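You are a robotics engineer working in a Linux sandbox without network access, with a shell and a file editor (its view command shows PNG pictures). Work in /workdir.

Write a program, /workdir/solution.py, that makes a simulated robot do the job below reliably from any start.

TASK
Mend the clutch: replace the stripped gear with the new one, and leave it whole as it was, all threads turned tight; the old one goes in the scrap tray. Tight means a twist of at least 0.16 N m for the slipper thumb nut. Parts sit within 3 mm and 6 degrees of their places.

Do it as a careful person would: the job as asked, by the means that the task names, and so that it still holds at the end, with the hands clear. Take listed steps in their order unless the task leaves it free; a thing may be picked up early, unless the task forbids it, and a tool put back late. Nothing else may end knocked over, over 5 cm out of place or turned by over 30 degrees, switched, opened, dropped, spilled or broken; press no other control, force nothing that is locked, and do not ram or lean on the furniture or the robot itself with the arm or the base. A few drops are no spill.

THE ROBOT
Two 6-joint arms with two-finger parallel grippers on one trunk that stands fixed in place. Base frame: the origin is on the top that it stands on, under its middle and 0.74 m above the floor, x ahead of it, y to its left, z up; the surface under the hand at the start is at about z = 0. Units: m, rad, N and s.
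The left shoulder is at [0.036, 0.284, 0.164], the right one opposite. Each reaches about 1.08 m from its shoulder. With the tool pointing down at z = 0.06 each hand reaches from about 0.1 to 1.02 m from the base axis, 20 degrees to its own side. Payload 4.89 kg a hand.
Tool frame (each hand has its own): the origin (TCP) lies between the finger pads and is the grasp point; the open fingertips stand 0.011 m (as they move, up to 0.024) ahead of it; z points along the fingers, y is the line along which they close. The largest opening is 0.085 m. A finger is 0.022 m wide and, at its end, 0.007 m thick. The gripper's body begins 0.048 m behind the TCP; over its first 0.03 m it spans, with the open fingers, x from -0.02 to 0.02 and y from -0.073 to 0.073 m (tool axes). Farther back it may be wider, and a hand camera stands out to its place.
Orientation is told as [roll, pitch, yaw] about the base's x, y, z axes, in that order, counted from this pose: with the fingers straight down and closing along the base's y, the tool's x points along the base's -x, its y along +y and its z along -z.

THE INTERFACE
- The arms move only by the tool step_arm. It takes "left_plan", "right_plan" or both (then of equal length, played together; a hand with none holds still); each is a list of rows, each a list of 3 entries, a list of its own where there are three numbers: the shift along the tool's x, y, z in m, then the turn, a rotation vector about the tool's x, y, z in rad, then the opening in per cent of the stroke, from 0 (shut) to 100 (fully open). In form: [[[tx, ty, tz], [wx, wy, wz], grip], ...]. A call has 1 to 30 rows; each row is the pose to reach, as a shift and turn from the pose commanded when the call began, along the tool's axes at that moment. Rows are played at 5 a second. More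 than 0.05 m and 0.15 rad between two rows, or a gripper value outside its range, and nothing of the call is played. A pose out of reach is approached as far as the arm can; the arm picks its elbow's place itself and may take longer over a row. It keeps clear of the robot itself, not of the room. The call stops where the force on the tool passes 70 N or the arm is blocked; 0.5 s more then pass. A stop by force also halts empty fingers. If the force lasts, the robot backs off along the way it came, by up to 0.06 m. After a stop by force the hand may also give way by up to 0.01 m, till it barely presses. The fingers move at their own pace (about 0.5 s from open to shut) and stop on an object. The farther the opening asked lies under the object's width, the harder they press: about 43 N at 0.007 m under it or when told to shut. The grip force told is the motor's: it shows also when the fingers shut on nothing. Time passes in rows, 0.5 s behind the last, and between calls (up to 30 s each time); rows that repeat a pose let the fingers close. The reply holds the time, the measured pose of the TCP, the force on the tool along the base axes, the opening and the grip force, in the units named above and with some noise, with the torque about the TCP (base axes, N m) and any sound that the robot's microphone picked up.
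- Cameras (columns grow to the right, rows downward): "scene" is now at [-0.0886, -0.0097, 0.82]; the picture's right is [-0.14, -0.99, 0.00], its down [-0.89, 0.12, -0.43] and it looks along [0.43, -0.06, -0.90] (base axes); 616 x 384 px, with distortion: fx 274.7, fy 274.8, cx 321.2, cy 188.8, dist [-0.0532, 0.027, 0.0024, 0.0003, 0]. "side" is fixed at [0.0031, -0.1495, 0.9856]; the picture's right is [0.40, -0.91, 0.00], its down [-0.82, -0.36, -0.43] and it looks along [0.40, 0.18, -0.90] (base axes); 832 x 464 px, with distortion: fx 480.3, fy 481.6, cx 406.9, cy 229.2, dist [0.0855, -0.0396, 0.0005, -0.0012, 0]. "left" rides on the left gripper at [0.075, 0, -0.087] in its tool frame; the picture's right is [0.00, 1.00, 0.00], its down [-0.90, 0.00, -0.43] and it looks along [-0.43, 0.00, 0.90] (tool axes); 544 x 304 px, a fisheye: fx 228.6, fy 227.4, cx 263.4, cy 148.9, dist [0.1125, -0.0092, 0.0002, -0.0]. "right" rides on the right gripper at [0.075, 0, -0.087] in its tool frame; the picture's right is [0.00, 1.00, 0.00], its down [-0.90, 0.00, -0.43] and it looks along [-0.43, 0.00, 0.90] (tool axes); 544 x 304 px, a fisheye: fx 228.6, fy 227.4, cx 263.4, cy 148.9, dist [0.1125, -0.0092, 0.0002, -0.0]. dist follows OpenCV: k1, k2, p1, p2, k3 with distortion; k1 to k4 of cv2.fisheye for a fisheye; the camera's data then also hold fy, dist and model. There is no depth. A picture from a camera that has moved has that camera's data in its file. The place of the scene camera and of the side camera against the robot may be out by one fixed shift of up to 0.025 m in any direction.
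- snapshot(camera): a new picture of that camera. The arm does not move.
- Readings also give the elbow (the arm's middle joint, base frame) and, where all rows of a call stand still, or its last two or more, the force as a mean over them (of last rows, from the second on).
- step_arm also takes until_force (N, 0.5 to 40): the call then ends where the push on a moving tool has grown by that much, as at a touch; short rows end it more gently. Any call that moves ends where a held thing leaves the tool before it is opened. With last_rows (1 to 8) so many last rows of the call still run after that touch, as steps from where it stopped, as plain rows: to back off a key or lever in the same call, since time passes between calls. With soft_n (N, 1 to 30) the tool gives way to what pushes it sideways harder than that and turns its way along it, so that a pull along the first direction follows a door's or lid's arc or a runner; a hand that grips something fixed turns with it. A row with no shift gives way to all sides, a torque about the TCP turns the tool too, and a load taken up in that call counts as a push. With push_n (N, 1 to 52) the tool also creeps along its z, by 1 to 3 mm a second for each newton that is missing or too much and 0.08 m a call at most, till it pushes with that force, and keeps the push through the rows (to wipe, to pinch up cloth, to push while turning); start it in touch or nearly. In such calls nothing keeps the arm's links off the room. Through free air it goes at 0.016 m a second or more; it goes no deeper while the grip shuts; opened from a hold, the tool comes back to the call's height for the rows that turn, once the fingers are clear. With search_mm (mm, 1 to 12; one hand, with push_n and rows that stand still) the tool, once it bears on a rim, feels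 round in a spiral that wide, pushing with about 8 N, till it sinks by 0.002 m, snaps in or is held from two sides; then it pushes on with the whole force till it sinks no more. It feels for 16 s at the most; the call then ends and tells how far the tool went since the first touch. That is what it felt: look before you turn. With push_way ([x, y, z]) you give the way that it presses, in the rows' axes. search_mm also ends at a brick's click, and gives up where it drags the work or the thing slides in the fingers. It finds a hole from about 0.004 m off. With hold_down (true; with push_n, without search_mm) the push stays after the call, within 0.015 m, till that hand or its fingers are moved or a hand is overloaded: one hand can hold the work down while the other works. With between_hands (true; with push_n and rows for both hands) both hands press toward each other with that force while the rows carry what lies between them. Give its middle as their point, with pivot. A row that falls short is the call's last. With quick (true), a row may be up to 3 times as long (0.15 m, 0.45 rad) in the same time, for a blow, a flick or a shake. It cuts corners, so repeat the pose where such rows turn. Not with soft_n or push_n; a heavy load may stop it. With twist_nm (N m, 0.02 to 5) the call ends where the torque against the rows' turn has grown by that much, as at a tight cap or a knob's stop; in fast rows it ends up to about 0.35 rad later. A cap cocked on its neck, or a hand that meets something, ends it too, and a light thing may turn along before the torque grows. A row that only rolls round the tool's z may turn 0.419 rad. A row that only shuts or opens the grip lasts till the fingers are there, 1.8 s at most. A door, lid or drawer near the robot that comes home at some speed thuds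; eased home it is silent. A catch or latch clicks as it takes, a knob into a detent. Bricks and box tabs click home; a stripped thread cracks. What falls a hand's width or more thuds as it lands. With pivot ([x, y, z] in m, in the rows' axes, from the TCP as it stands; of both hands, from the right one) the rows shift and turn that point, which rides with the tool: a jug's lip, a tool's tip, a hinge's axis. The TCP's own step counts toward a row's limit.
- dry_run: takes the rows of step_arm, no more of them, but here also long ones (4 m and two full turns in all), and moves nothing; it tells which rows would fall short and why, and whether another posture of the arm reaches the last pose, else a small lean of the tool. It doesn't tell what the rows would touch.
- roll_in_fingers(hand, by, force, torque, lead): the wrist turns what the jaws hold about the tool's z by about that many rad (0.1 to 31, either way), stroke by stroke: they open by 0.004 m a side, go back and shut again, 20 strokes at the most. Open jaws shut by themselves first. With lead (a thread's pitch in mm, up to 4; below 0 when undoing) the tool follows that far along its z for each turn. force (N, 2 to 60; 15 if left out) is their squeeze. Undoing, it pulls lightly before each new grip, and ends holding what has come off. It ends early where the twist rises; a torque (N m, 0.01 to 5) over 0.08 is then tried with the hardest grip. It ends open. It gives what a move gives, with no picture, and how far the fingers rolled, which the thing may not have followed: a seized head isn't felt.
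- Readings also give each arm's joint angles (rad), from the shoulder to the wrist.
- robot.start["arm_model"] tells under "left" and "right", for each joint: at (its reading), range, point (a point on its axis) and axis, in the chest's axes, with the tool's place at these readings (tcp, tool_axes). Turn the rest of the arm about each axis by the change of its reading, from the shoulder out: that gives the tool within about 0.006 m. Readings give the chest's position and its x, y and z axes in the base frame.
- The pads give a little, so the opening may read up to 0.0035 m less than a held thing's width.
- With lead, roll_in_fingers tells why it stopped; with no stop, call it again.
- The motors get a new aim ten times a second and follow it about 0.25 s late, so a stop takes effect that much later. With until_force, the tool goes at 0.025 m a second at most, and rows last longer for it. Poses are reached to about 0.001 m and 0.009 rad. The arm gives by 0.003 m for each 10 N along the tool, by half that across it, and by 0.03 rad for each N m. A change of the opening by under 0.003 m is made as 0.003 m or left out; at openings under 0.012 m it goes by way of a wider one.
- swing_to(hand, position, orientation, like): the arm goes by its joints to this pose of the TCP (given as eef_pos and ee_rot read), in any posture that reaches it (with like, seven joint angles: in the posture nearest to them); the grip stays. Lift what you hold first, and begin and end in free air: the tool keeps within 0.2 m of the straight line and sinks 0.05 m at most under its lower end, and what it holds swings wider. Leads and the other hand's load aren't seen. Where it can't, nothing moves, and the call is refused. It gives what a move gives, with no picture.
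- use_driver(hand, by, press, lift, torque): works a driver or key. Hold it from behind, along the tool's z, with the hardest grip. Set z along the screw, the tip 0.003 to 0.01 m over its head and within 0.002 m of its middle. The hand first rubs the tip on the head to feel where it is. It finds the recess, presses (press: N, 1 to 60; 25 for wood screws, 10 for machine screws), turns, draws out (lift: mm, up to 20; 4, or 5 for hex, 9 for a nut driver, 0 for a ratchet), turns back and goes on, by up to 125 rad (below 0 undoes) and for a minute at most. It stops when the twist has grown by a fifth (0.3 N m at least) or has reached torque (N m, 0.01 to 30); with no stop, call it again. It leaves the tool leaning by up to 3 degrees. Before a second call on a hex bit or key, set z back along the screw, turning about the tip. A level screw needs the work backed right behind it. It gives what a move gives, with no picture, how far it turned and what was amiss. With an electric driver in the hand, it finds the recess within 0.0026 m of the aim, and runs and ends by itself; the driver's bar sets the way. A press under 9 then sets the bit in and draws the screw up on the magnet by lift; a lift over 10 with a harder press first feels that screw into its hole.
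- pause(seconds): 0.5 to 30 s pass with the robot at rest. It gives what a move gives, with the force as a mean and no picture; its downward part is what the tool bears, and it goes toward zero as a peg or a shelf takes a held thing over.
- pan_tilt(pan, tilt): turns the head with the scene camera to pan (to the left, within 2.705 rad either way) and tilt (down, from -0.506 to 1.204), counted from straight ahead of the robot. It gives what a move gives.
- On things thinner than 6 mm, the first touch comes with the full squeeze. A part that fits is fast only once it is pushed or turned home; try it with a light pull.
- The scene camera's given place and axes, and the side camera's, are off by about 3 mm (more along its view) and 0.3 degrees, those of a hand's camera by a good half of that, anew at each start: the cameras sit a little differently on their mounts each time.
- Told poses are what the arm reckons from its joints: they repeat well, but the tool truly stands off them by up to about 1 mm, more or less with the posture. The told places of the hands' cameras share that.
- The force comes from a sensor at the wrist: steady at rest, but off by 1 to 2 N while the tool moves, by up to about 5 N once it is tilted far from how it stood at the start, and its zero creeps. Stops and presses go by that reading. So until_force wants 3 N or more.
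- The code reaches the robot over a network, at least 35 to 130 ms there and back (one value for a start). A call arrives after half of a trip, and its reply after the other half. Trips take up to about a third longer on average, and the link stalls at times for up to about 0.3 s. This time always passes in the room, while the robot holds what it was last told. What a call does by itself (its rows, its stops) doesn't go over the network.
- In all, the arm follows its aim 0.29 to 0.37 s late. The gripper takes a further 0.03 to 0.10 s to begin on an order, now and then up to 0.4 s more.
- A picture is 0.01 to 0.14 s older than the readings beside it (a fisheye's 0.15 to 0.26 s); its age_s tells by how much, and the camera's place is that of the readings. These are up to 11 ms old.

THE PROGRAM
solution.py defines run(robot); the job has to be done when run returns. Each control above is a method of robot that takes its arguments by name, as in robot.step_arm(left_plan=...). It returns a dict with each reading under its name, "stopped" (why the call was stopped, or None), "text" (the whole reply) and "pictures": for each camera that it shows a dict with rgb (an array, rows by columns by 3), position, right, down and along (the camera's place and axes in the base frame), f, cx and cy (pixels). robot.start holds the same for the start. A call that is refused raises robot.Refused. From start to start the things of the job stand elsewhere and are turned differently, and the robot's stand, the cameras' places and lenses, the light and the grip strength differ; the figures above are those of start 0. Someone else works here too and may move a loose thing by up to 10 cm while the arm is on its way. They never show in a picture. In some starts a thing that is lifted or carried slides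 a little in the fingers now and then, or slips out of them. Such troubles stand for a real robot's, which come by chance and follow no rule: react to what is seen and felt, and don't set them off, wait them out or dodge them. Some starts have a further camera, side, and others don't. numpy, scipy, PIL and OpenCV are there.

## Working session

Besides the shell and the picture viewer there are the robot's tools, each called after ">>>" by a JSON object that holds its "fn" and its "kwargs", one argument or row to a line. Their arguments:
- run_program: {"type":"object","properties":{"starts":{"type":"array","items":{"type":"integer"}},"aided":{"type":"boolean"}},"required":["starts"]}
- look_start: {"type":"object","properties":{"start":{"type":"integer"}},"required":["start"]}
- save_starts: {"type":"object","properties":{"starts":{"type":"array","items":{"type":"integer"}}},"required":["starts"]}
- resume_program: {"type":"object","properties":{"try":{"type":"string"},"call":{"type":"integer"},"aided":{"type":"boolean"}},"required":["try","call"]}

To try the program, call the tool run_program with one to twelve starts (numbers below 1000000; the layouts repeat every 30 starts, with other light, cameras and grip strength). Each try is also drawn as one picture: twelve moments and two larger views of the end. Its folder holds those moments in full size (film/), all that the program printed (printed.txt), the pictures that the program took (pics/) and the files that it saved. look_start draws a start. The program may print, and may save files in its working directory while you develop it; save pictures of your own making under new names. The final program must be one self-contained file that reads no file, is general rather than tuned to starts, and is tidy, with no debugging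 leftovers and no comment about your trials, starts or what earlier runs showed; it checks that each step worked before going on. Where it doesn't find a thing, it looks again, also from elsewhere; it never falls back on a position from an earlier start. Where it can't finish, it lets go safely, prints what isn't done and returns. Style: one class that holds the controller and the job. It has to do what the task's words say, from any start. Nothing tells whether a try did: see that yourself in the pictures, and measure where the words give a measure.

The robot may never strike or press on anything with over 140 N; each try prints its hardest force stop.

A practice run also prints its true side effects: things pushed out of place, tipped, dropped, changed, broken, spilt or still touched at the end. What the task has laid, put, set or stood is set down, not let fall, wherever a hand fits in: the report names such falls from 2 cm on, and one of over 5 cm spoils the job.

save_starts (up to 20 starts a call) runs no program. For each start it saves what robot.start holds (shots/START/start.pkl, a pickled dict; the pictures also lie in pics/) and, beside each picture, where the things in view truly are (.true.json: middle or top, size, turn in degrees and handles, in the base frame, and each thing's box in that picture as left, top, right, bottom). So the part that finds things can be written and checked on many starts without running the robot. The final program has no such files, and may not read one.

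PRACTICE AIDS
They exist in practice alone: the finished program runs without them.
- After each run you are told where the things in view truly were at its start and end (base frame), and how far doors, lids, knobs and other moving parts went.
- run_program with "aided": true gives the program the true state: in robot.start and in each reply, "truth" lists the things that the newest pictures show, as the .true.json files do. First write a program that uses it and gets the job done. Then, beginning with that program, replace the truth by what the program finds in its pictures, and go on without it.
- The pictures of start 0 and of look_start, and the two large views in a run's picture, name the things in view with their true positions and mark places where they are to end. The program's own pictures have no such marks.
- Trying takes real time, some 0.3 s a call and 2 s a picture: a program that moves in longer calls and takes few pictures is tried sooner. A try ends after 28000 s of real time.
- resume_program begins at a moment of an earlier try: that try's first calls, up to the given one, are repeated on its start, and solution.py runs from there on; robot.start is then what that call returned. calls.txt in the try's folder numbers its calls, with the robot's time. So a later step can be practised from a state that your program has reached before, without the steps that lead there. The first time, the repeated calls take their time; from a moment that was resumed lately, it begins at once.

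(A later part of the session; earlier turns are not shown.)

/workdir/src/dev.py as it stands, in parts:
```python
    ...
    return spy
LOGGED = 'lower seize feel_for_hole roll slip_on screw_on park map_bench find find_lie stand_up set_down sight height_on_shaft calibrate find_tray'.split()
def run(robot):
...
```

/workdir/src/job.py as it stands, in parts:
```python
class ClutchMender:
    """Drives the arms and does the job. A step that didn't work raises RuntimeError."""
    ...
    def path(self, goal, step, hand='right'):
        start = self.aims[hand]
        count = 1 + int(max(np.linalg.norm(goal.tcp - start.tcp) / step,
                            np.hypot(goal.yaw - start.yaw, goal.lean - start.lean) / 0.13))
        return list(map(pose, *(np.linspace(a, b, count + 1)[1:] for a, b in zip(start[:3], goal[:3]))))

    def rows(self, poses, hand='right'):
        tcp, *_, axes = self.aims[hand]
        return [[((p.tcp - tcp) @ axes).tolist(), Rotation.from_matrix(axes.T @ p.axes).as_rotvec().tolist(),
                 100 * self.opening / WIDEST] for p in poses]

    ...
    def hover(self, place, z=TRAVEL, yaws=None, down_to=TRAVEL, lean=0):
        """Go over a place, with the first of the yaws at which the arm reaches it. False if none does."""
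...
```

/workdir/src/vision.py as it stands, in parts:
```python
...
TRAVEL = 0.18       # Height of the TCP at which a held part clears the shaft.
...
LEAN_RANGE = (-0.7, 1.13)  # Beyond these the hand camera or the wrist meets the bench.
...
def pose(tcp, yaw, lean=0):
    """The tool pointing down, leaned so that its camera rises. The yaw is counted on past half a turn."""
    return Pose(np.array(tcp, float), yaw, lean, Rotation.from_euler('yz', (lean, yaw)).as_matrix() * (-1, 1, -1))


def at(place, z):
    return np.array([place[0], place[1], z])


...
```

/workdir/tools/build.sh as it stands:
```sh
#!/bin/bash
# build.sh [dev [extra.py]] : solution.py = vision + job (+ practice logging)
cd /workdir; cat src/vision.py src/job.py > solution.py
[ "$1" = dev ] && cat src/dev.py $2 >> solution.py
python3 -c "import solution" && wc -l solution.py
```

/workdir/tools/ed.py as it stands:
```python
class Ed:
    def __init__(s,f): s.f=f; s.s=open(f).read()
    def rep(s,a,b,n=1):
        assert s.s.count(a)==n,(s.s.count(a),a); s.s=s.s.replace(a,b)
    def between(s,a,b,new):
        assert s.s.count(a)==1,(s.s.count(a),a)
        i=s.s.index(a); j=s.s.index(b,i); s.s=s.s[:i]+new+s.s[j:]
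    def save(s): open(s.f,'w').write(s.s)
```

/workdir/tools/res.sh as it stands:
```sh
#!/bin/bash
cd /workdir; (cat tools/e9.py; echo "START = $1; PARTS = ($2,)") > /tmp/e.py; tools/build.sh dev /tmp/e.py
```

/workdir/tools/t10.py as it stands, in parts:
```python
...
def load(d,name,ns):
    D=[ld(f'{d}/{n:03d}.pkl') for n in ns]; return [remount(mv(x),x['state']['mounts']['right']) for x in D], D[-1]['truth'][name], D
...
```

```bash
cd /workdir; echo ------; cat tools/e9.py; echo ------; cat tools/e8.py; echo; cat runs/022_start128/log.txt | cut -c1-220 | head -80
```

```text
------

import glob
plain_run = run
def run(robot):
    s0 = pickle.load(open('/workdir/shots/0/start.pkl', 'rb'))
    robot.start.setdefault('arm_model', s0['arm_model']); robot.start.setdefault('pictures', {})['right'] = s0['pictures']['right']
    plain_run(robot)
def experiment(m):
    vars(m).update(pickle.load(open(f'/workdir/runs/019_start{START}/state.bin', 'rb')))
    m.fallen = set(m.feet)
    for part in PARTS: print('RESULT', part.name, m.attempt(m.find, part))
------

def experiment(m):
    spy = m.robot
    rng = np.random.default_rng(int(abs(spy.start['right_eef_pos'][0] * 1e4 + spy.start['left_eef_pos'][1] * 1e6)))
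    m.fold_left_arm(); m.find_clutch()
    for part in (NUT, COIL, PLATE, OLD_GEAR, NEW_GEAR):
        name = next(n for n, p in NAMES.items() if p is part)
        try:
            if part is NEW_GEAR: m.pick_up(part); goal = m.shaft
            else:
                if not m.pull_off(part): print('NOT ON SHAFT', name); continue
                a = rng.uniform(-.8, .8)
                goal = m.tray if part is OLD_GEAR else m.shaft + .1 * np.array([np.cos(a), np.sin(a)])
            m.rise()
            way = m.path(pose(at(goal, TRAVEL), np.clip(m.aims['right'].yaw + rng.uniform(-1, 1), -1.4, 3.1)), 0.02)
            way += [way[-1]] * 2
            rows = m.rows(way); k = rng.integers(len(way) // 4, len(way) - 1)
            for r in rows[k:]: r[2] = 100 * (part.width + .012) / WIDEST
            m.call('step_arm', right_plan=rows); m.aims['right'] = m.measured(); m.opening = part.width + .012
            m.feet[part] = at(m.measured().tcp, 0); m.held = None
            m.call('pause', seconds=4); m.look()
            print('DROP', name, k, len(way), way[k].tcp, '->', spy.T[name]['centre'], spy.T[name]['tilt'])
        except RuntimeError as e: print('ERR', name, e); m.rise()
    m.stand_aside(); m.look('scene')
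    print('STATE at call', spy.n)
    pickle.dump({k: ({p.name: f for p, f in v.items()} if k == 'feet' else v) for k, v in vars(m).items() if k not in ('robot', 'readings', 'aims', 'held')}, open('state.bin', 'wb'))
    for name, part in NAMES.items():
        if part is None: continue
        t = spy.T[name]; print('LANDED', name, np.array(t['centre']) - at(m.shaft, 0), {k: v for k, v in t.items() if k not in ('name', 'centre', 'box', 'size')})
    for name, part in NAMES.items():
        if part is None: continue
        c = np.array(spy.T[name]['centre'])
        if c[2] < -.01 or c[0] > m.shaft[0] + .2: continue
        for yaw in (0, np.pi / 2, np.pi):
            try:
                if m.hover(c, TRAVEL, [yaw]): m.look(); print('VIEW', name, spy.n)
            except RuntimeError as e: print('ERR', e)

17 find_lie [view view view] thumb nut [0.3634 0.003  0.    ] -> [0.3635 0.0033 0.0135 3.1416 0.    ] 
23 lower 0.0450 6 0.0050 -> False | tcp [0.3643, 0.0034, 0.0449] F [0.1, 0.2, 0.3] w 0.04
26 lower 0.0250 -> False | tcp [0.3634, 0.0037, 0.0254] F [-0.4, -0.6, 0.2] w 0.04
27 seize thumb nut [0.3635 0.0033 0.    ] -> None | tcp [0.3634, 0.0037, 0.0254] F [0.0, -0.3, 0.4] w 0.0259 in_hand [ 0.0004 -0.      0.0254] []
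34 lower 0.0376 5 0.0050 -> False | tcp [0.1608, 0.0463, 0.0373] F [-0.2, -1.2, 0.1] w 0.0259 rot [0.003, 1.131, 1.862] j [1.314, 0.791, 0.0, 1.422, 1.145, 2.058, -0.253]
35 lower 0.0166 3 -> True | tcp [0.1611, 0.0462, 0.0224] F [-0.1, -0.9, 0.9] w 0.0259 rot [0.005, 1.131, 1.862] j [1.314, 0.813, 0.0, 1.428, 1.171, 2.058, -0.253]
    36 MOVED slipper thumb nut [0.165, 0.03, 0.014] -> [0.168, 0.021, 0.006] 88.0 180 t 424.9 hand [0.1611, 0.0462, 0.0224]
38 set_down 0 -> None 
38 park 1.1300 -> None  in_hand [-0.0128 -0.0001  0.0259] []
38 stand_up thumb nut [0.3635 0.0033 0.0135 3.1416 0.    ] -> None 
54 find_lie [view view view] thumb nut [0.1682 0.022  0.    ] -> [0.168  0.0214 0.0137 3.1416 0.    ] 
60 lower 0.0450 6 0.0050 -> False | tcp [0.1689, 0.0209, 0.0446] F [0.2, 0.0, 0.3] w 0.04
63 lower 0.0250 -> False | tcp [0.1681, 0.021, 0.0252] F [0.1, -0.1, 0.5] w 0.04
64 seize thumb nut [0.168  0.0214 0.    ] -> None | tcp [0.1681, 0.021, 0.0252] F [-0.1, 0.1, 0.7] w 0.0259 in_hand [0.0001 0.     0.0252] []
71 lower 0.0376 5 0.0050 -> False | tcp [0.1597, 0.0469, 0.0373] F [0.2, -1.0, -0.3] w 0.0256 rot [0.002, 1.126, 1.86] j [1.316, 0.787, 0.0, 1.424, 1.15, 2.056, -0.255]
72 lower 0.0166 3 -> True | tcp [0.1598, 0.0468, 0.0227] F [-0.2, -1.5, -0.4] w 0.0248 rot [0.002, 1.124, 1.86] j [1.316, 0.808, 0.0, 1.431, 1.178, 2.056, -0.255]
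    73 MOVED slipper thumb nut [0.164, 0.031, 0.015] -> [0.167, 0.014, 0.006] -176.0 180 t 492.4 hand [0.1598, 0.0468, 0.0227]
75 set_down 0 -> None 
75 park 1.1300 -> None  in_hand [-0.0131  0.0004  0.0255] []
75 stand_up thumb nut [0.168  0.0214 0.0137 3.1416 0.    ] -> None 
91 find_lie [view view view] thumb nut [0.1663 0.0141 0.    ] -> [0.1668 0.0139 0.0135 3.1416 0.    ] 
96 lower 0.0450 6 0.0050 -> False | tcp [0.1667, 0.0134, 0.0454] F [-0.1, -0.5, 0.1] w 0.04
100 lower 0.0250 -> False | tcp [0.1666, 0.0142, 0.0254] F [-0.3, -0.3, 0.9] w 0.04
101 seize thumb nut [0.1668 0.0139 0.    ] -> None | tcp [0.1666, 0.0143, 0.0255] F [0.0, -0.3, 1.0] w 0.0252 in_hand [-0.0002 -0.      0.0255] []
108 lower 0.0382 5 0.0050 -> False | tcp [0.1602, 0.0457, 0.0389] F [-0.3, -1.3, -0.1] w 0.0248 rot [0.005, 1.129, 1.862] j [1.314, 0.785, 0.0, 1.426, 1.145, 2.056, -0.255]
109 lower 0.0172 3 -> True | tcp [0.1601, 0.0458, 0.0233] F [-0.5, -0.9, 0.7] w 0.0248 rot [0.005, 1.129, 1.864] j [1.314, 0.808, 0.0, 1.431, 1.173, 2.056, -0.255]
    110 MOVED slipper thumb nut [0.165, 0.029, 0.014] -> [0.169, 0.009, 0.006] -68.0 180 t 560.8 hand [0.1601, 0.0458, 0.0232]
112 set_down 0 -> None 
112 park 1.1300 -> None  in_hand [-0.0134 -0.0004  0.026 ] []
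112 stand_up thumb nut [0.1668 0.0139 0.0135 3.1416 0.    ] -> None 
128 find_lie [view view view] thumb nut [0.1684 0.0099 0.    ] -> [0.1689 0.0097 0.0137 3.1416 0.    ] 
132 lower 0.0450 6 0.0050 -> False | tcp [0.169, 0.0089, 0.045] F [0.1, -0.2, 0.6] w 0.04
134 lower 0.0250 -> False | tcp [0.1688, 0.0092, 0.0251] F [-0.2, 0.2, 0.3] w 0.04
135 seize thumb nut [0.1689 0.0097 0.    ] -> None | tcp [0.1688, 0.0092, 0.025] F [-0.1, -0.1, 0.3] w 0.0248 in_hand [-0.0002  0.      0.025 ] []
142 lower 0.0379 5 0.0050 -> False | tcp [0.1599, 0.0453, 0.0375] F [-0.3, -1.2, -0.2] w 0.0248 rot [-0.008, 1.134, 1.85] j [1.316, 0.791, 0.0, 1.424, 1.143, 2.058, -0.246]
143 lower 0.0169 3 -> True | tcp [0.1599, 0.0451, 0.0229] F [0.2, -1.7, 0.9] w 0.0248 rot [-0.008, 1.134, 1.85] j [1.316, 0.812, 0.0, 1.431, 1.169, 2.058, -0.246]
    144 MOVED slipper thumb nut [0.164, 0.029, 0.014] -> [0.168, 0.015, 0.006] 30.0 180 t 627.3 hand [0.1599, 0.0451, 0.0228]
146 set_down 0 -> None 
146 park 1.1300 -> None  in_hand [-0.0133  0.0005  0.0253] []
146 stand_up thumb nut [0.1689 0.0097 0.0137 3.1416 0.    ] -> None 
162 find_lie [view view view] thumb nut [0.1674 0.0154 0.    ] -> [0.1682 0.0154 0.0136 3.1416 0.    ] 
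167 lower 0.0450 6 0.0050 -> False | tcp [0.1692, 0.0148, 0.0454] F [-0.3, -0.2, 0.4] w 0.04
170 lower 0.0250 -> False | tcp [0.1682, 0.0159, 0.0252] F [-0.6, -0.5, 0.1] w 0.04
171 seize thumb nut [0.1682 0.0154 0.    ] -> None | tcp [0.1682, 0.0158, 0.0253] F [-0.3, -0.4, 0.3] w 0.0252 in_hand [ 0.     -0.      0.0253] []
178 lower 0.0380 5 0.0050 -> False | tcp [0.1609, 0.0467, 0.038] F [-0.5, -1.2, -0.3] w 0.0248 rot [-0.005, 1.133, 1.853] j [1.314, 0.791, 0.0, 1.421, 1.143, 2.058, -0.25]
179 lower 0.0170 3 -> True | tcp [0.1607, 0.0464, 0.0229] F [-0.9, -1.5, 0.7] w 0.0248 rot [-0.004, 1.133, 1.853] j [1.314, 0.813, 0.0, 1.426, 1.169, 2.059, -0.25]
    180 MOVED slipper thumb nut [0.165, 0.03, 0.014] -> [0.17, 0.015, 0.006] 143.0 180 t 694.5 hand [0.1607, 0.0464, 0.0229]
182 set_down 0 -> None 
182 park 1.1300 -> None  in_hand [-0.0133 -0.0004  0.0257] []
182 stand_up thumb nut [0.1682 0.0154 0.0136 3.1416 0.    ] -> None 
198 find_lie [view view view] thumb nut [0.1701 0.0156 0.    ] -> [0.1705 0.015  0.0138 3.1416 0.    ] 
202 lower 0.0450 6 0.0050 -> False | tcp [0.1705, 0.0144, 0.0454] F [-0.1, -0.2, 0.7] w 0.04
205 lower 0.0250 -> False | tcp [0.1703, 0.0154, 0.0252] F [-0.3, -0.5, 1.1] w 0.04
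206 seize thumb nut [0.1705 0.015  0.    ] -> None | tcp [0.1703, 0.0154, 0.0252] F [0.2, -0.2, 0.3] w 0.0248 in_hand [-0.0002 -0.      0.0252] []
213 lower 0.0380 5 0.0050 -> False | tcp [0.1602, 0.0465, 0.0378] F [0.0, -1.3, -0.2] w 0.0248 rot [0.003, 1.133, 1.862] j [1.316, 0.791, 0.0, 1.421, 1.143, 2.058, -0.253]
214 lower 0.0170 3 -> True | tcp [0.1601, 0.0465, 0.023] F [-0.5, -1.6, 1.7] w 0.0248 rot [0.003, 1.133, 1.864] j [1.316, 0.813, 0.0, 1.426, 1.169, 2.058, -0.253]
    215 MOVED slipper thumb nut [0.165, 0.03, 0.014] -> [0.17, 0.016, 0.006] -107.0 180 t 761.8 hand [0.1601, 0.0466, 0.023]
217 set_down 0 -> None 
217 park 1.1300 -> None  in_hand [-0.0134 -0.0004  0.0254] []
217 stand_up thumb nut [0.1705 0.015  0.0138 3.1416 0.    ] -> None 
233 find_lie [view view view] thumb nut [0.1704 0.017  0.    ] -> [0.1703 0.0162 0.0145 3.1416 0.    ] 
237 lower 0.0450 6 0.0050 -> False | tcp [0.1704, 0.0154, 0.0455] F [0.0, -0.3, 0.3] w 0.04
240 lower 0.0250 -> False | tcp [0.1704, 0.0166, 0.0247] F [-0.2, -0.7, 1.1] w 0.04
241 seize thumb nut [0.1703 0.0162 0.    ] -> None | tcp [0.1704, 0.0166, 0.0247] F [-0.2, -0.3, 0.7] w 0.0248 in_hand [ 0.0001 -0.      0.0247] []
248 lower 0.0372 5 0.0050 -> False | tcp [0.16, 0.0462, 0.0372] F [-0.4, -1.3, -0.1] w 0.0248 rot [0.0, 1.131, 1.855] j [1.314, 0.791, 0.0, 1.422, 1.145, 2.056, -0.25]
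249 lower 0.0162 3 -> True | tcp [0.1602, 0.046, 0.0221] F [-0.3, -1.1, 1.2] w 0.0248 rot [0.0, 1.131, 1.855] j [1.314, 0.813, 0.0, 1.428, 1.171, 2.056, -0.25]
    250 MOVED slipper thumb nut [0.164, 0.032, 0.014] -> [0.165, 0.018, 0.006] -27.0 180 t 828.7 hand [0.1602, 0.046, 0.022]
252 set_down 0 -> None 
252 park 1.1300 -> None  in_hand [-0.0131 -0.0004  0.0242] []
252 stand_up thumb nut [0.1703 0.0162 0.0145 3.1416 0.    ] -> None 
Trouble: the thumb nut will not stand upright.
268 find_lie [view view view] thumb nut [0.1652 0.0185 0.    ] -> [0.1648 0.0183 0.0137 3.1416 0.    ] 
275 lower 0.0450 6 0.0050 -> False | tcp [0.1647, 0.0184, 0.045] F [-0.1, -0.7, 0.3] w 0.04
277 lower 0.0250 -> False | tcp [0.1649, 0.019, 0.0248] F [-0.2, -0.2, 0.7] w 0.04
278 seize thumb nut [0.1648 0.0183 0.    ] -> None | tcp [0.1648, 0.019, 0.0248] F [-0.3, -0.1, 0.7] w 0.0256 in_hand [-0.0001 -0.      0.0248] []
285 lower 0.0377 5 0.0050 -> False | tcp [0.1597, 0.0464, 0.0376] F [-0.4, -1.1, 0.0] w 0.0248 rot [0.0, 1.127, 1.861] j [1.316, 0.787, 0.0, 1.426, 1.15, 2.058, -0.253]
286 lower 0.0167 3 -> True | tcp [0.1597, 0.0462, 0.023] F [-0.6, -1.3, 0.8] w 0.0248 rot [0.0, 1.127, 1.861] j [1.316, 0.81, 0.0, 1.431, 1.175, 2.058, -0.253]
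    287 MOVED slipper thumb nut [0.164, 0.03, 0.014] -> [0.167, 0.019, 0.006] 70.0 180 t 895.1 hand [0.1597, 0.0462, 0.023]
289 set_down 0 -> None 
289 park 1.1300 -> None  in_hand [-0.0132 -0.0007  0.0251] []
```

```bash
cd /workdir && wc -l src_v1/*; diff <(cat src_v1/job.py) <(cat src/job.py) | head -300
```

```text
   74 src_v1/dev.py
  479 src_v1/job.py
  263 src_v1/vision.py
  816 total
9a10
>         self.bases = {hand: at(robot.start['arm_model'][hand]['point'][0], 0) for hand in self.aims}
11c12
<         tcp, _, axes = self.measured()
---
>         tcp, *_, axes = self.measured()
20c21,23
<         self.feet = {}         # Where the parts were last seen or let go.
---
>         self.feet = {}         # Where the parts were last seen or let go,
>         self.fallen = set()    # and which of them may not be upright.
>         self.setbacks = []     # The poses at which something went wrong.
35c38
<         return Pose(np.array(self.readings[hand + '_eef_pos']), yaw,
---
>         return Pose(np.array(self.readings[hand + '_eef_pos']), yaw, round(angles[1], 1),
40,42c43,45
<         count = 1 + int(max(np.linalg.norm(goal.tcp - start.tcp) / step, abs(goal.yaw - start.yaw) / 0.13))
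<         return [pose(tcp, yaw) for tcp, yaw in zip(np.linspace(start.tcp, goal.tcp, count + 1),
<                                                    np.linspace(start.yaw, goal.yaw, count + 1))][1:]
---
>         count = 1 + int(max(np.linalg.norm(goal.tcp - start.tcp) / step,
>                             np.hypot(goal.yaw - start.yaw, goal.lean - start.lean) / 0.13))
>         return list(map(pose, *(np.linspace(a, b, count + 1)[1:] for a, b in zip(start[:3], goal[:3]))))
45c48
<         tcp, _, axes = self.aims[hand]
---
>         tcp, *_, axes = self.aims[hand]
56c59
<                 self.aims[hand] = pose(at(some[-1].tcp, self.measured(hand).tcp[2]), some[-1].yaw)
---
>                 self.aims[hand] = some[-1]._replace(tcp=at(some[-1].tcp, self.measured(hand).tcp[2]))
66c69
<     def move(self, tcp, yaw=None, step=0.04, hand='right'):
---
>     def move(self, tcp, *angles, step=0.04, hand='right'):
68c71
<         goal = pose(tcp, self.aims[hand].yaw if yaw is None else yaw)
---
>         goal = pose(tcp, *angles or self.aims[hand][1:3])
77c80
<         self.aims[hand] = Pose(goal.tcp + shift, goal.yaw, Rotation.from_rotvec(turn).as_matrix() @ goal.axes)
---
>         self.aims[hand] = goal._replace(tcp=goal.tcp + shift, axes=Rotation.from_rotvec(turn).as_matrix() @ goal.axes)
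88,89c91,92
<         tcp, yaw, _ = self.aims['right']
<         return self.play(self.path(pose(at(tcp, z), yaw), step), until_force=force)
---
>         tcp, yaw, lean, _ = self.aims['right']
>         return self.play(self.path(pose(at(tcp, z), yaw, lean), step), until_force=force)
96c99
<     def hover(self, place, z=TRAVEL, yaws=None, down_to=TRAVEL):
---
>     def hover(self, place, z=TRAVEL, yaws=None, down_to=TRAVEL, lean=0):
101c104,105
<             way = self.path(pose(at(place, level), yaw), 0.04)[::-2][::-1] + [pose(at(place, down_to), yaw)]
---
>             way = self.path(pose(at(place, level), yaw), 0.04)[::-2][::-1]
>             way += [pose(at(place, height), yaw, lean) for height in (z, down_to)]
127c131,132
<             self.move(Rotation.from_euler('z', angle).apply((0.2, -0.134, 0.6)) + (0.06, 0.42, 0), angle, hand='left')
---
>             tucked = Rotation.from_euler('z', angle).apply((0.2, -0.134, 0.6))
>             self.move(self.bases['left'] + tucked, angle, hand='left')
140c145
<             tcp, _, axes = self.measured()
---
>             tcp, *_, axes = self.measured()
172c177
<     def free_yaws(self, part, foot):
---
>     def free_yaws(self, part, foot, yaws=None, lean=0):
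174,175c179,181
<         others = self.taken & (apart(self.cells, foot) > part.radius + 0.005)
<         heights = np.maximum(self.heights, 0.015 * others)
---
>         distance = apart(self.cells, foot)
>         strange = (apart(self.cells, self.shaft) > 0.28) & (distance > 0.12)  # Things there may be tall.
>         heights = np.maximum(self.heights, self.taken * np.select([strange, distance > part.radius + 0.005], [0.1, 0.015]))
177,186c183,199
<         yaws = np.array(self.yaws_near(self.yaw))
<         score = -0.001 * np.abs(yaws - self.yaw)
<         # Fingers, links, body and camera: height over the fingertips, and extent along x and y.
<         for z, back, front, side in ((0.001, -0.011, 0.011, half + 0.009), (0.035, -0.014, 0.014, half + 0.03),
<                                      (0.06, -0.02, 0.02, 0.07), (0.08, 0, 0.1, 0.03)):
<             room = self.room(heights > foot[2] + z)
<             points = np.mgrid[back:front:9j, -side:side:15j].reshape(2, -1).T
<             score += [min(self.on_map(room, foot + points @ pose(foot, yaw).axes.T[:2]).min(), 0.012)
<                       for yaw in yaws]
<         return yaws[np.argsort(-score)]
---
>         yaws = np.array(self.yaws_near(self.yaw) if yaws is None else yaws)
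>         axes = np.array([pose(foot, yaw, lean).axes.T for yaw in yaws])
>         tip = foot + 0.011 * abs(np.sin(lean)) * UP
>         gaps = []
>         # Fingers, links, body, camera, neck and wrist: extents along x, along y and back from the tip.
>         for back, front, side, low, high in (
>                 (-0.011, 0.011, half + 0.009, 0.001, 0.035), (-0.014, 0.014, half + 0.03, 0.035, 0.06),
>                 (-0.02, 0.02, 0.07, 0.06, 0.12), (0, 0.1, 0.03, 0.08, 0.13),
>                 (-0.04, 0.04, 0.045, 0.12, 0.2), (-0.05, 0.05, 0.07, 0.2, 0.33)):
>             points = tip + np.mgrid[back:front:9j, -side:side:15j, -high:-low:9j].reshape(3, -1).T @ axes
>             room = self.room(heights > max(points[..., 2].min(), 0))
>             gaps.append(np.minimum(self.on_map(room, points).min(1), 0.012))
>         tried = sum(np.cos(yaws - p.yaw) ** 8 for p in self.setbacks if np.linalg.norm(p.tcp - foot) < 0.09)
>         order = np.argsort(0.0002 * np.arange(len(yaws)) + 0.015 * tried - np.sum(gaps, axis=0))
>         # A leaning hand has to point back toward the arm's base, or the forearm would hang below it.
>         fits = (axes[:, 2] @ at(self.bases['right'] - foot, 0) > 0.1) & (np.min(gaps, axis=0) > 0.01)
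>         return [yaws[i] for i in order if abs(lean) < 0.5 or fits[i]]
209c222
<         for z, yaw in ((0.2, 0), (0.155, 0), (0.155, np.pi), (0.155, np.pi / 2)):
---
>         for z, yaw in ((0.155, 0), (0.155, np.pi / 2), (0.155, np.pi), (SURVEY, np.pi)):
219c232
<         return [remount(view, mount) for view in views[2:]]
---
>         return [remount(view, mount) for view in views[1:4]]
237,238c250,251
<         spares = self.sight_on_bench(scene, NEW_GEAR, at(self.shaft, PEG_SEAT), 0.4)
<         self.feet[NEW_GEAR] = spares[0] if spares else at(self.shaft, PEG_SEAT)
---
>         spares = self.in_the_open(scene, sight(scene, NEW_GEAR, at(self.shaft, PEG_SEAT), 0.4))
>         self.feet[NEW_GEAR.name] = spares[0] if spares else at(self.shaft, PEG_SEAT)
240,246c253,269
<     def sight_on_bench(self, view, part, near, reach):
<         """Where the part shows, leaving out what is on the clutch or printed on a leaflet."""
<         def in_the_open(foot):
<             ray = np.linspace(foot + 0.02 * UP, view.eye, 200)
<             return np.all(self.on_map(self.heights, ray) < ray[:, 2])
< 
<         return [foot for foot in sight(view, part, near, reach) if in_the_open(foot)]
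---
>     def in_the_open(self, view, feet):
>         """Those feet that show on the bench, and not on the clutch or printed on a leaflet."""
>         rays = [np.linspace(foot + 0.02 * UP, view.eye, 200) for foot in feet]
>         return [foot for foot, ray in zip(feet, rays) if np.all(self.on_map(self.heights, ray) < ray[:, 2])]
> 
>     def search(self, part):
>         """How a part lies that has fallen or was moved."""
>         last, tried = self.feet[part.name], []
>         for view in self.views_of(last):
>             for guess in self.in_the_open(view, peaks(*match(view, part, last, view.eye[2] / 2), 0.5))[:3]:
>                 if all(apart(guess, other) > 0.015 for other in tried):
>                     tried.append(guess)
>                     sides = [self.look_below() for yaw in (0, np.pi / 2, np.pi) if self.hover(guess, yaws=[yaw])]
>                     lie = find_lie(sides, part, guess) if len(sides) > 1 else None
>                     if lie is not None:
>                         return lie
>         raise RuntimeError(f'the {part.name} is nowhere to be seen')
249,259c272,279
<         """Find a loose part, and end over it."""
<         def guesses():
<             yield last
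<             for view in self.views_of(last):
<                 yield from self.sight_on_bench(view, part, last, view.eye[2] / 2)[:3]
< 
<         last = self.feet[part]
<         for guess in guesses():
<             if self.hover(guess, yaws=self.yaws_near(self.aims['right'].yaw)):
<                 for foot in self.sight_on_bench(self.look_below(), part, guess, 0.02):
<                     self.feet[part] = foot
---
>         """Find a loose part, stand it up if need be, and end over it."""
>         if self.held:
>             self.park()
>         for _ in range(7):
>             last = self.feet[part.name]
>             if part.name not in self.fallen and self.hover(last, yaws=self.yaws_near(self.aims['right'].yaw)):
>                 for foot in sight(self.look_below(), part, last, 0.015):
>                     self.feet[part.name] = foot
261c281,287
<         raise RuntimeError(f'the {part.name} is nowhere to be seen')
---
>             lie = self.search(part)
>             if np.linalg.norm(lie[3:]) < 0.14:
>                 self.fallen.discard(part.name)
>                 self.feet[part.name] = at(lie, next(z for z in (0, last[2], lie[2]) if abs(z - lie[2]) < 0.0025))
>             else:
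>                 self.stand_up(part, lie)
>         raise RuntimeError(f'the {part.name} will not stand upright')
289c315
<         tcp, _, axes = self.measured()
---
>         tcp, *_, axes = self.measured()
295c321,322
<             self.feet[part] = at(self.held_foot(), 0)
---
>             self.feet[part.name] = at(self.held_foot(), 0)
>             self.fallen.add(part.name)
303a331,334
>     def come_down(self, z):
>         if self.lower(z, 6, 0.005):
>             raise RuntimeError('the hand met something on its way down')
> 
314c345
<         tcp, _, axes = self.measured()
---
>         tcp, *_, axes = self.measured()
315a347,348
>         self.taken &= apart(self.cells, foot) > part.radius + 0.005
>         self.fallen.discard(part.name)
322,323c355
<         if self.lower(foot[2] + part.hold + 0.04, 6, 0.005):
<             raise RuntimeError(f'the hand met something over the {part.name}')
---
>         self.come_down(foot[2] + part.hold + 0.04)
328d359
<         self.taken &= apart(self.cells, foot) > part.radius + 0.005
330a362,387
>     def stand_up(self, part, lie):
>         """Take a part that leans or lies by its rim, and turn it toward upright on a free patch."""
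>         middle = placed(waist(part) * UP, lie)
>         tilt, toward = np.linalg.norm(lie[3:]), np.arctan2(lie[3], -lie[4])
>         yaws = [yaw for yaw in self.yaws_near(toward) if abs(np.sin(tilt) * np.sin(yaw - toward)) < 0.15]
>         below = at(middle, max(middle[2] - 0.008, 0))
>         self.opening = 2 * part.radius + GAP
>         for lean in (LEAN_RANGE[0], 0) if tilt > 3 else (0,):
>             corner = np.array([0.011 if lean else 0, 0, FINGERTIP + 0.001])
>             rim = part._replace(width=2 * part.radius, hold=-pose(below, 0, lean).axes[2] @ corner)
>             if self.hover(below, yaws=self.free_yaws(rim, below, yaws, lean), down_to=rim.hold, lean=lean):
>                 break
>         else:
>             raise RuntimeError(f'the {part.name} is out of reach')
>         hand = pose(below, self.aims['right'].yaw, lean)
>         self.move(at(below, TRAVEL), hand.yaw, lean)
>         self.come_down(below[2] + rim.hold + 0.02)
>         self.seize(rim, at(below - hand.axes @ corner, below[2]))
>         self.fallen.add(part.name)
>         turn = tilt if tilt > 3 else tilt * np.cos(hand.yaw - toward)
>         end = pose(below, 0, np.clip(lean + turn, *LEAN_RANGE))
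>         left = lean + turn - end.lean
>         depth = part.radius * abs(np.sin(left)) + waist(part) * abs(np.cos(left))
>         self.in_hand = (middle - self.measured().tcp) @ hand.axes - depth * end.axes[2]
>         self.park(end.lean)
> 
336c393
<             self.feet.setdefault(part, at(self.shaft, 0))
---
>             self.feet.setdefault(part.name, at(self.shaft, 0))
359c416
<         self.feet[part] = at(self.held_foot(), 0)
---
>         self.feet[part.name] = at(self.held_foot(), 0)
367c424
<         z = floor + self.in_hand[2]
---
>         z = floor - self.aims['right'].axes[2] @ self.in_hand
373c430
<         self.feet[part][2] = floor
---
>         self.feet[part.name][2] = floor
375,390c432,453
<     def park(self):
<         """Stand the held part on a free patch of the bench beyond the clutch."""
<         part = self.held
<         for _ in range(4):
<             room = self.room(self.taken | (self.heights > 0))
<             score = np.minimum(room, 0.045) - 0.06 * apart(self.cells, self.shaft)
<             spots = peaks(np.where(self.cells[..., 0] > self.shaft[0], score, -1), self.cells, 0)
<             spot = next((spot for spot in spots[:8]
<                          if self.hover(spot, yaws=self.free_yaws(part, spot)[:3], down_to=part.hold)), None)
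<             if spot is None:
<                 break
<             self.look_below()
<             if not self.taken[apart(self.cells, spot) < part.radius + 0.01].any():
<                 self.set_down(0)
<                 return
<         raise RuntimeError(f'there is no free place for the {part.name}')
---
>     def over_free_patch(self, lean):
>         """Go over a patch of the bench with room for the held part and the hand, or tell None."""
>         spots = self.cells[::8, ::8]
>         room = self.room(self.taken | (self.heights > 0))[::8, ::8]
>         score = np.minimum(room, 0.045) - 0.06 * apart(spots, self.shaft) + 0.015 * (spots[..., 0] > self.shaft[0])
>         free = (room > self.held.radius + 0.012) & (apart(spots, self.bases['right']) > 0.3)
>         for spot in spots[free][np.argsort(-score[free])[:200]]:
>             if self.hover(spot, yaws=self.free_yaws(self.held, spot, lean=lean)[:3], down_to=0.02, lean=lean):
>                 return spot
>         return None
> 
>     def park(self, lean=0):
>         """Stand the held part on the bench, with the hand leaned as nearly that far as there is room."""
>         for share in (1, 1, 0.8, 0.6, 0):
>             spot = self.over_free_patch(share * lean)
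>             if spot is not None:
>                 self.look_below()
>                 if not self.taken[apart(self.cells, spot) < self.held.radius + 0.01].any():
>                     self.move(at(spot, TRAVEL), self.aims['right'].yaw, share * lean)
>                     self.set_down(0)
>                     return
>         raise RuntimeError(f'there is no free place for the {self.held.name}')
401c464
<         if not self.has_slid(self.look()):
---
>         if part.name not in self.fallen and not self.has_slid(self.look()):
433c496
<         if not self.held and not (apart(self.feet[part], self.shaft) < 0.01 and self.pull_off(part)):
---
>         if not self.held and not (apart(self.feet[part.name], self.shaft) < 0.01 and self.pull_off(part)):
457a521
>                 self.setbacks.append(self.aims['right'])
```

```bash
cd /workdir && python3 - <<'E'
import sys; sys.path.insert(0,'tools')
from ed import Ed
e=Ed('src/job.py')
e.rep("for lean in (LEAN_RANGE[0], 0) if tilt > 3 else (0,):","for lean in (LEAN_RANGE[0], -0.4) if tilt > 3 else (0,):")
e.save()
e=Ed('src/dev.py')
e.rep("sight height_on_shaft calibrate find_tray'","sight height_on_shaft calibrate find_tray'")
e.save()
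E
cat >> tools/e9.py <<'E'
plain_free = ClutchMender.free_yaws
def free2(m, part, foot, yaws=None, lean=0):
    out = plain_free(m, part, foot, yaws, lean)
    if out or lean < 0: print('   free_yaws', part.name, foot, lean, np.round(out[:8], 2))
    return out
ClutchMender.free_yaws = free2
E
tools/res.sh 128 "NUT"
```

```text
956 solution.py
```

>>> {"fn": "resume_program", "kwargs": {
  "try": "019_start128",
  "call": 116,
  "aided": true
}}

```text
start 128: the program ran to its end; ended at 574 s after 134 calls; force stops 0; side effects: sl worn was dropped, not set down; picture: runs/023_start128/film.png
truly, at the start (base frame, m): new gear middle [0.261, 0.135, 0.02], turned -119.0 degrees; pressure plate middle [0.24, -0.05, 0.093], turned -90.0 degrees; slipper coil middle [0.24, -0.05, 0.107], turned -90.0 degrees; slipper thumb nut middle [0.24, -0.05, 0.121], turned -90.0 degrees; stripped gear middle [0.24, -0.05, 0.083], turned -90.0 degrees; scrap tray top [0.332, -0.22, 0.004], turned -90.0 degrees; leaflet middle [0.512, -0.052, 0.133], turned -91.0 degrees; buggy wheel middle [0.6, -0.37, 0.013], turned 90.0 degrees; buggy wheel middle [0.53, -0.48, 0.013], turned 165.0 degrees; scrap tray middle [0.332, -0.22, 0.012], turned -90.0 degrees; rod end middle [0.323, 0.255, 0.027], turned -90.0 degrees; gear board middle [0.3, 0.113, 0.011], turned -119.0 degrees; short green coil middle [0.323, 0.309, 0.042], turned -90.0 degrees; buggy wheel middle [0.615, -0.45, 0.013], turned 115.0 degrees
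truly, at the end (base frame, m): new gear middle [0.253, 0.067, 0.004], turned -126.0 degrees; pressure plate middle [0.377, -0.042, 0.006], turned 39.0 degrees; slipper coil middle [0.39, -0.074, 0.008], turned -98.0 degrees; slipper thumb nut middle [0.163, 0.036, 0.006], turned -163.0 degrees; stripped gear middle [0.328, -0.207, 0.008], turned -134.0 degrees; scrap tray top [0.332, -0.22, 0.004], turned -90.0 degrees; gear board middle [0.3, 0.114, 0.011], turned -119.0 degrees; spring cup middle [0.251, 0.255, 0.019], turned -90.0 degrees; rod end middle [0.323, 0.255, 0.027], turned -90.0 degrees; peg board middle [0.285, 0.282, 0.01], turned -90.0 degrees; preload collar middle [0.251, 0.309, 0.013], turned -90.0 degrees; clutch board middle [0.205, -0.255, 0.011], turned -90.0 degrees; short green coil middle [0.323, 0.309, 0.042], turned -90.0 degrees; scrap tray middle [0.332, -0.22, 0.012], turned -90.0 degrees; leaflet middle [0.512, -0.052, 0.133], turned -91.0 degrees
```

```bash
cd /workdir && cut -c1-230 runs/023_start128/log.txt
```

```text
17 find_lie [view view view] thumb nut [0.3634 0.003  0.    ] -> [0.3635 0.0033 0.0135 3.1416 0.    ] 
   free_yaws thumb nut [0.3635 0.0033 0.    ] -0.7 []
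   free_yaws thumb nut [0.3635 0.0033 0.    ] -0.4 [-0.94 -0.63 -1.26 -0.31  1.26  1.57  0.94  0.31]
25 lower 0.0473 6 0.0050 -> False | tcp [0.3635, 0.0034, 0.0477] F [-0.4, 0.4, 0.4] w 0.04 rot [-0.005, -0.398, 1.26] j [0.571, 0.265, 0.0, 2.328, 2.909, 1.326, -0.649]
27 lower 0.0273 -> False | tcp [0.3633, 0.0035, 0.0271] F [-0.3, 0.4, 0.2] w 0.04 rot [-0.005, -0.398, 1.26] j [0.571, 0.323, 0.0, 2.339, 2.979, 1.326, -0.648]
28 seize thumb nut [0.3636 0.0037 0.    ] -> None | tcp [0.3633, 0.0035, 0.0271] F [-0.1, 0.6, 0.5] w 0.0248 in_hand [ 0.0102 -0.      0.0251] []
   free_yaws thumb nut [0.16   0.0461 0.    ] 1.13 [1.86]
    31 INHAND slipper thumb nut [  8.    0.4  19.6 180. ] -> [  7.6   0.3  19.6 157. ] t 409.4
36 lower 0.0287 5 0.0050 -> False | tcp [0.1612, 0.0465, 0.0287] F [-1.1, -0.7, 0.1] w 0.0248 rot [0.0, 1.129, 1.853] j [1.312, 0.803, 0.0, 1.424, 1.161, 2.056, -0.251]
37 lower 0.0077 3 -> True | tcp [0.1614, 0.0465, 0.0208] F [-0.7, -1.2, 0.9] w 0.0248 rot [0.0, 1.129, 1.853] j [1.312, 0.815, 0.0, 1.428, 1.175, 2.056, -0.251]
    38 MOVED slipper thumb nut [0.167, 0.027, 0.02] -> [0.171, 0.009, 0.006] 97.0 180 t 424.3 hand [0.1614, 0.0465, 0.0207]
40 set_down 0 -> None 
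40 park 1.1300 -> None  in_hand [-0.0032 -0.0002  0.0251] []
40 stand_up thumb nut [0.3635 0.0033 0.0135 3.1416 0.    ] -> None 
56 find_lie [view view view] thumb nut [0.1716 0.0101 0.    ] -> [0.1711 0.0097 0.0138 3.1416 0.    ] 
   free_yaws thumb nut [0.1711 0.0097 0.    ] -0.7 []
   free_yaws thumb nut [0.1711 0.0097 0.    ] -0.4 [-1.26 -0.63 -0.94  0.63  0.94 -0.31  0.    0.31]
63 lower 0.0473 6 0.0050 -> False | tcp [0.1708, 0.0085, 0.0468] F [0.5, -0.1, 0.7] w 0.04 rot [0.0, -0.396, 0.63] j [1.11, 0.176, 0.0, 2.482, 3.014, 1.751, 0.449]
66 lower 0.0273 -> False | tcp [0.1719, 0.0099, 0.0278] F [0.1, 0.2, 1.0] w 0.04 rot [0.0, -0.396, 0.63] j [1.11, 0.246, 0.0, 2.491, 3.091, 1.749, 0.447]
67 seize thumb nut [0.1714 0.0099 0.    ] -> None | tcp [0.1718, 0.0098, 0.028] F [0.1, -0.9, 3.7] w 0.0256 in_hand [0.0112 0.     0.0256] []
   free_yaws thumb nut [0.16   0.0461 0.    ] 1.13 [1.86]
    70 INHAND slipper thumb nut [  9.7  -0.   19.7 180. ] -> [  8.8  -0.2  20.  157. ] t 474.9
75 lower 0.0280 5 0.0050 -> False | tcp [0.1606, 0.0462, 0.0283] F [-0.2, -1.5, -0.3] w 0.0256 rot [0.0, 1.129, 1.858] j [1.316, 0.803, 0.0, 1.428, 1.164, 2.059, -0.253]
76 lower 0.0070 3 -> True | tcp [0.1607, 0.0462, 0.0208] F [-0.3, -1.3, 1.4] w 0.0256 rot [0.0, 1.131, 1.86] j [1.316, 0.813, 0.0, 1.429, 1.176, 2.059, -0.253]
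    77 MOVED slipper thumb nut [0.166, 0.025, 0.02] -> [0.17, 0.027, 0.012] -166.0 90 t 489.6 hand [0.1607, 0.0462, 0.0208]
79 set_down 0 -> None 
79 park 1.1300 -> None  in_hand [-0.0024  0.0003  0.0254] []
79 stand_up thumb nut [0.1711 0.0097 0.0138 3.1416 0.    ] -> None 
95 find_lie [view view view] thumb nut [0.1697 0.029  0.    ] -> [0.1691 0.0329 0.0133 1.5365 0.3266] 
   free_yaws thumb nut [0.1707 0.0253 0.0053] 0 [-1.36  1.78]
100 lower 0.0503 6 0.0050 -> False | tcp [0.1704, 0.025, 0.0501] F [0.3, 0.2, 0.5] w 0.0396
102 lower 0.0303 -> False | tcp [0.1704, 0.0252, 0.0308] F [0.0, 0.1, 0.4] w 0.0396
103 seize thumb nut [0.1707 0.0253 0.0053] -> None | tcp [0.1703, 0.0252, 0.0308] F [-0.2, -0.1, 0.5] w 0.0259 in_hand [-0.0001 -0.      0.0255] []
   free_yaws thumb nut [0.16   0.0461 0.    ] 1.13 [1.86]
110 lower 0.0349 5 0.0050 -> False | tcp [0.1599, 0.0462, 0.035] F [-0.5, -1.3, 0.1] w 0.0259 rot [0.003, 1.131, 1.862] j [1.316, 0.794, 0.0, 1.424, 1.148, 2.058, -0.253]
111 lower 0.0139 3 -> True | tcp [0.1601, 0.0462, 0.0207] F [-0.5, -1.1, 0.7] w 0.0259 rot [0.001, 1.132, 1.86] j [1.316, 0.815, 0.0, 1.428, 1.175, 2.058, -0.251]
    112 MOVED slipper thumb nut [0.164, 0.03, 0.01] -> [0.163, 0.036, 0.006] -163.0 0 t 549.8 hand [0.1601, 0.0462, 0.0207]
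114 set_down 0 -> None 
114 park 1.1300 -> None  in_hand [-0.0112 -0.0004  0.0228] []
114 stand_up thumb nut [0.1691 0.0329 0.0133 1.5365 0.3266] -> None 
130 find_lie [view view view] thumb nut [0.163  0.0371 0.    ] -> [0.1627 0.0365 0.0012 0.     0.    ] 
134 sight view thumb nut [0.1627 0.0365 0.    ] 0.0150 -> [[0.1624 0.0365 0.    ]] 
134 find thumb nut -> [0.1624 0.0365 0.    ] 
RESULT thumb nut True
END new gear [0.253, 0.067, 0.004] -126.0 0
END pressure plate [0.377, -0.042, 0.006] 39.0 180
END slipper coil [0.39, -0.074, 0.008] -98.0 180
END slipper thumb nut [0.163, 0.036, 0.006] -163.0 0
END stripped gear [0.328, -0.207, 0.008] -134.0 0
CLOCK 574.1 calls 134
```

View /workdir/runs/023_start128/film.png

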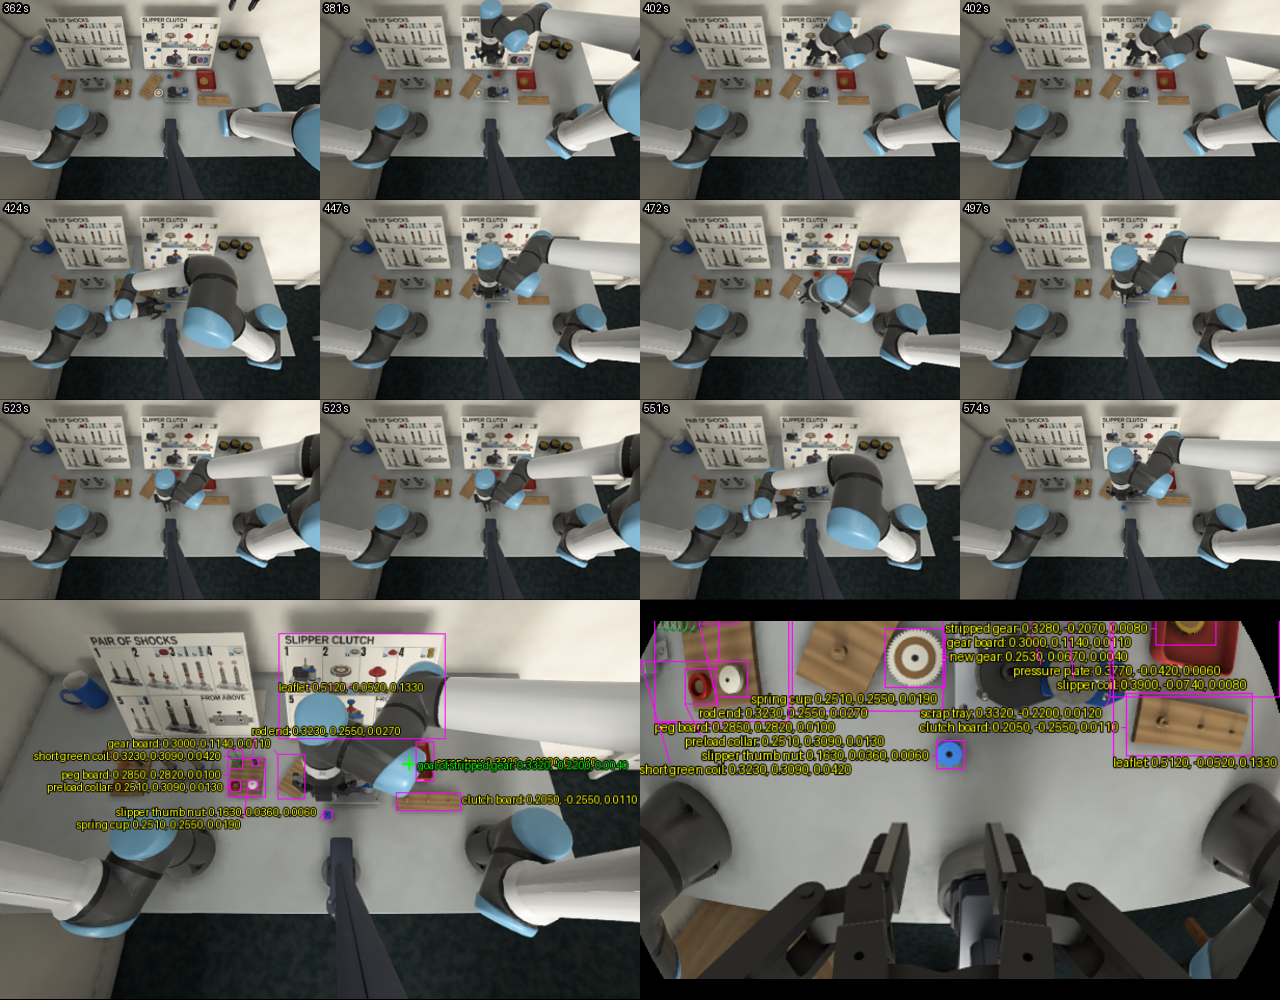

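```bash
cd /workdir && cat > tools/e10.py <<'E'

import glob, re
plain_run = run
def run(robot):
    s0 = pickle.load(open('/workdir/shots/0/start.pkl', 'rb'))
    robot.start.setdefault('arm_model', s0['arm_model']); robot.start.setdefault('pictures', {})['right'] = s0['pictures']['right']
    plain_run(robot)
def experiment(m):
    vars(m).update(pickle.load(open(f'/workdir/runs/019_start128/state.bin', 'rb')))
    r = m.robot.r
    for spot in ((0.36, 0.0), (0.17, 0.04), (0.38, -0.15)):
        m.hover(spot, yaws=[1.0])
        for lean in (-0.4, -0.55, -0.7):
            line = []
            for yaw in np.arange(-1.5, 3.2, 0.31):
                way = m.path(pose(at(spot, TRAVEL), yaw), 0.04)[::-2][::-1] + [pose(at(spot, h), yaw, lean) for h in (TRAVEL, 0.027)]
                t = r.dry_run(right_plan=m.rows(way))['text']
                ok = 'fall short' not in t
                line.append(f'{yaw:.1f}' + ('+' if ok else '-'))
                if not ok and abs(yaw + .88) < .05 or (not ok and abs(yaw - 1.29) < .05): print('  ', spot, lean, round(yaw, 2), len(way), t[:420].replace('\n', ' | '))
            print(spot, lean, ' '.join(line))
E
tools/build.sh dev tools/e10.py
```

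```text
959 solution.py
```

>>> {"fn": "resume_program", "kwargs": {
  "try": "019_start128",
  "call": 116,
  "aided": true
}}

```text
start 128: the program ran to its end; ended at 379 s after 151 calls; force stops 0; side effects: sl worn was dropped, not set down; picture: runs/024_start128/film.png
truly, at the start (base frame, m): new gear middle [0.261, 0.135, 0.02], turned -119.0 degrees; pressure plate middle [0.24, -0.05, 0.093], turned -90.0 degrees; slipper coil middle [0.24, -0.05, 0.107], turned -90.0 degrees; slipper thumb nut middle [0.24, -0.05, 0.121], turned -90.0 degrees; stripped gear middle [0.24, -0.05, 0.083], turned -90.0 degrees; scrap tray top [0.332, -0.22, 0.004], turned -90.0 degrees; leaflet middle [0.512, -0.052, 0.133], turned -91.0 degrees; buggy wheel middle [0.6, -0.37, 0.013], turned 90.0 degrees; buggy wheel middle [0.53, -0.48, 0.013], turned 165.0 degrees; scrap tray middle [0.332, -0.22, 0.012], turned -90.0 degrees; rod end middle [0.323, 0.255, 0.027], turned -90.0 degrees; gear board middle [0.3, 0.113, 0.011], turned -119.0 degrees; short green coil middle [0.323, 0.309, 0.042], turned -90.0 degrees; buggy wheel middle [0.615, -0.45, 0.013], turned 115.0 degrees
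truly, at the end (base frame, m): new gear middle [0.253, 0.067, 0.004], turned -126.0 degrees; pressure plate middle [0.377, -0.042, 0.006], turned 39.0 degrees; slipper coil middle [0.39, -0.074, 0.008], turned -98.0 degrees; slipper thumb nut middle [0.363, 0.003, 0.006], turned 72.0 degrees; stripped gear middle [0.328, -0.207, 0.008], turned -134.0 degrees; scrap tray top [0.332, -0.22, 0.004], turned -90.0 degrees; leaflet middle [0.512, -0.052, 0.133], turned -91.0 degrees; scrap tray middle [0.332, -0.22, 0.012], turned -90.0 degrees; clutch board middle [0.205, -0.255, 0.011], turned -90.0 degrees; gear board middle [0.3, 0.114, 0.011], turned -119.0 degrees; buggy wheel middle [0.6, -0.37, 0.013], turned 90.0 degrees; buggy wheel middle [0.53, -0.48, 0.013], turned 165.0 degrees; buggy wheel middle [0.615, -0.45, 0.013], turned 115.0 degrees; rod end middle [0.323, 0.255, 0.027], turned -90.0 degrees
```

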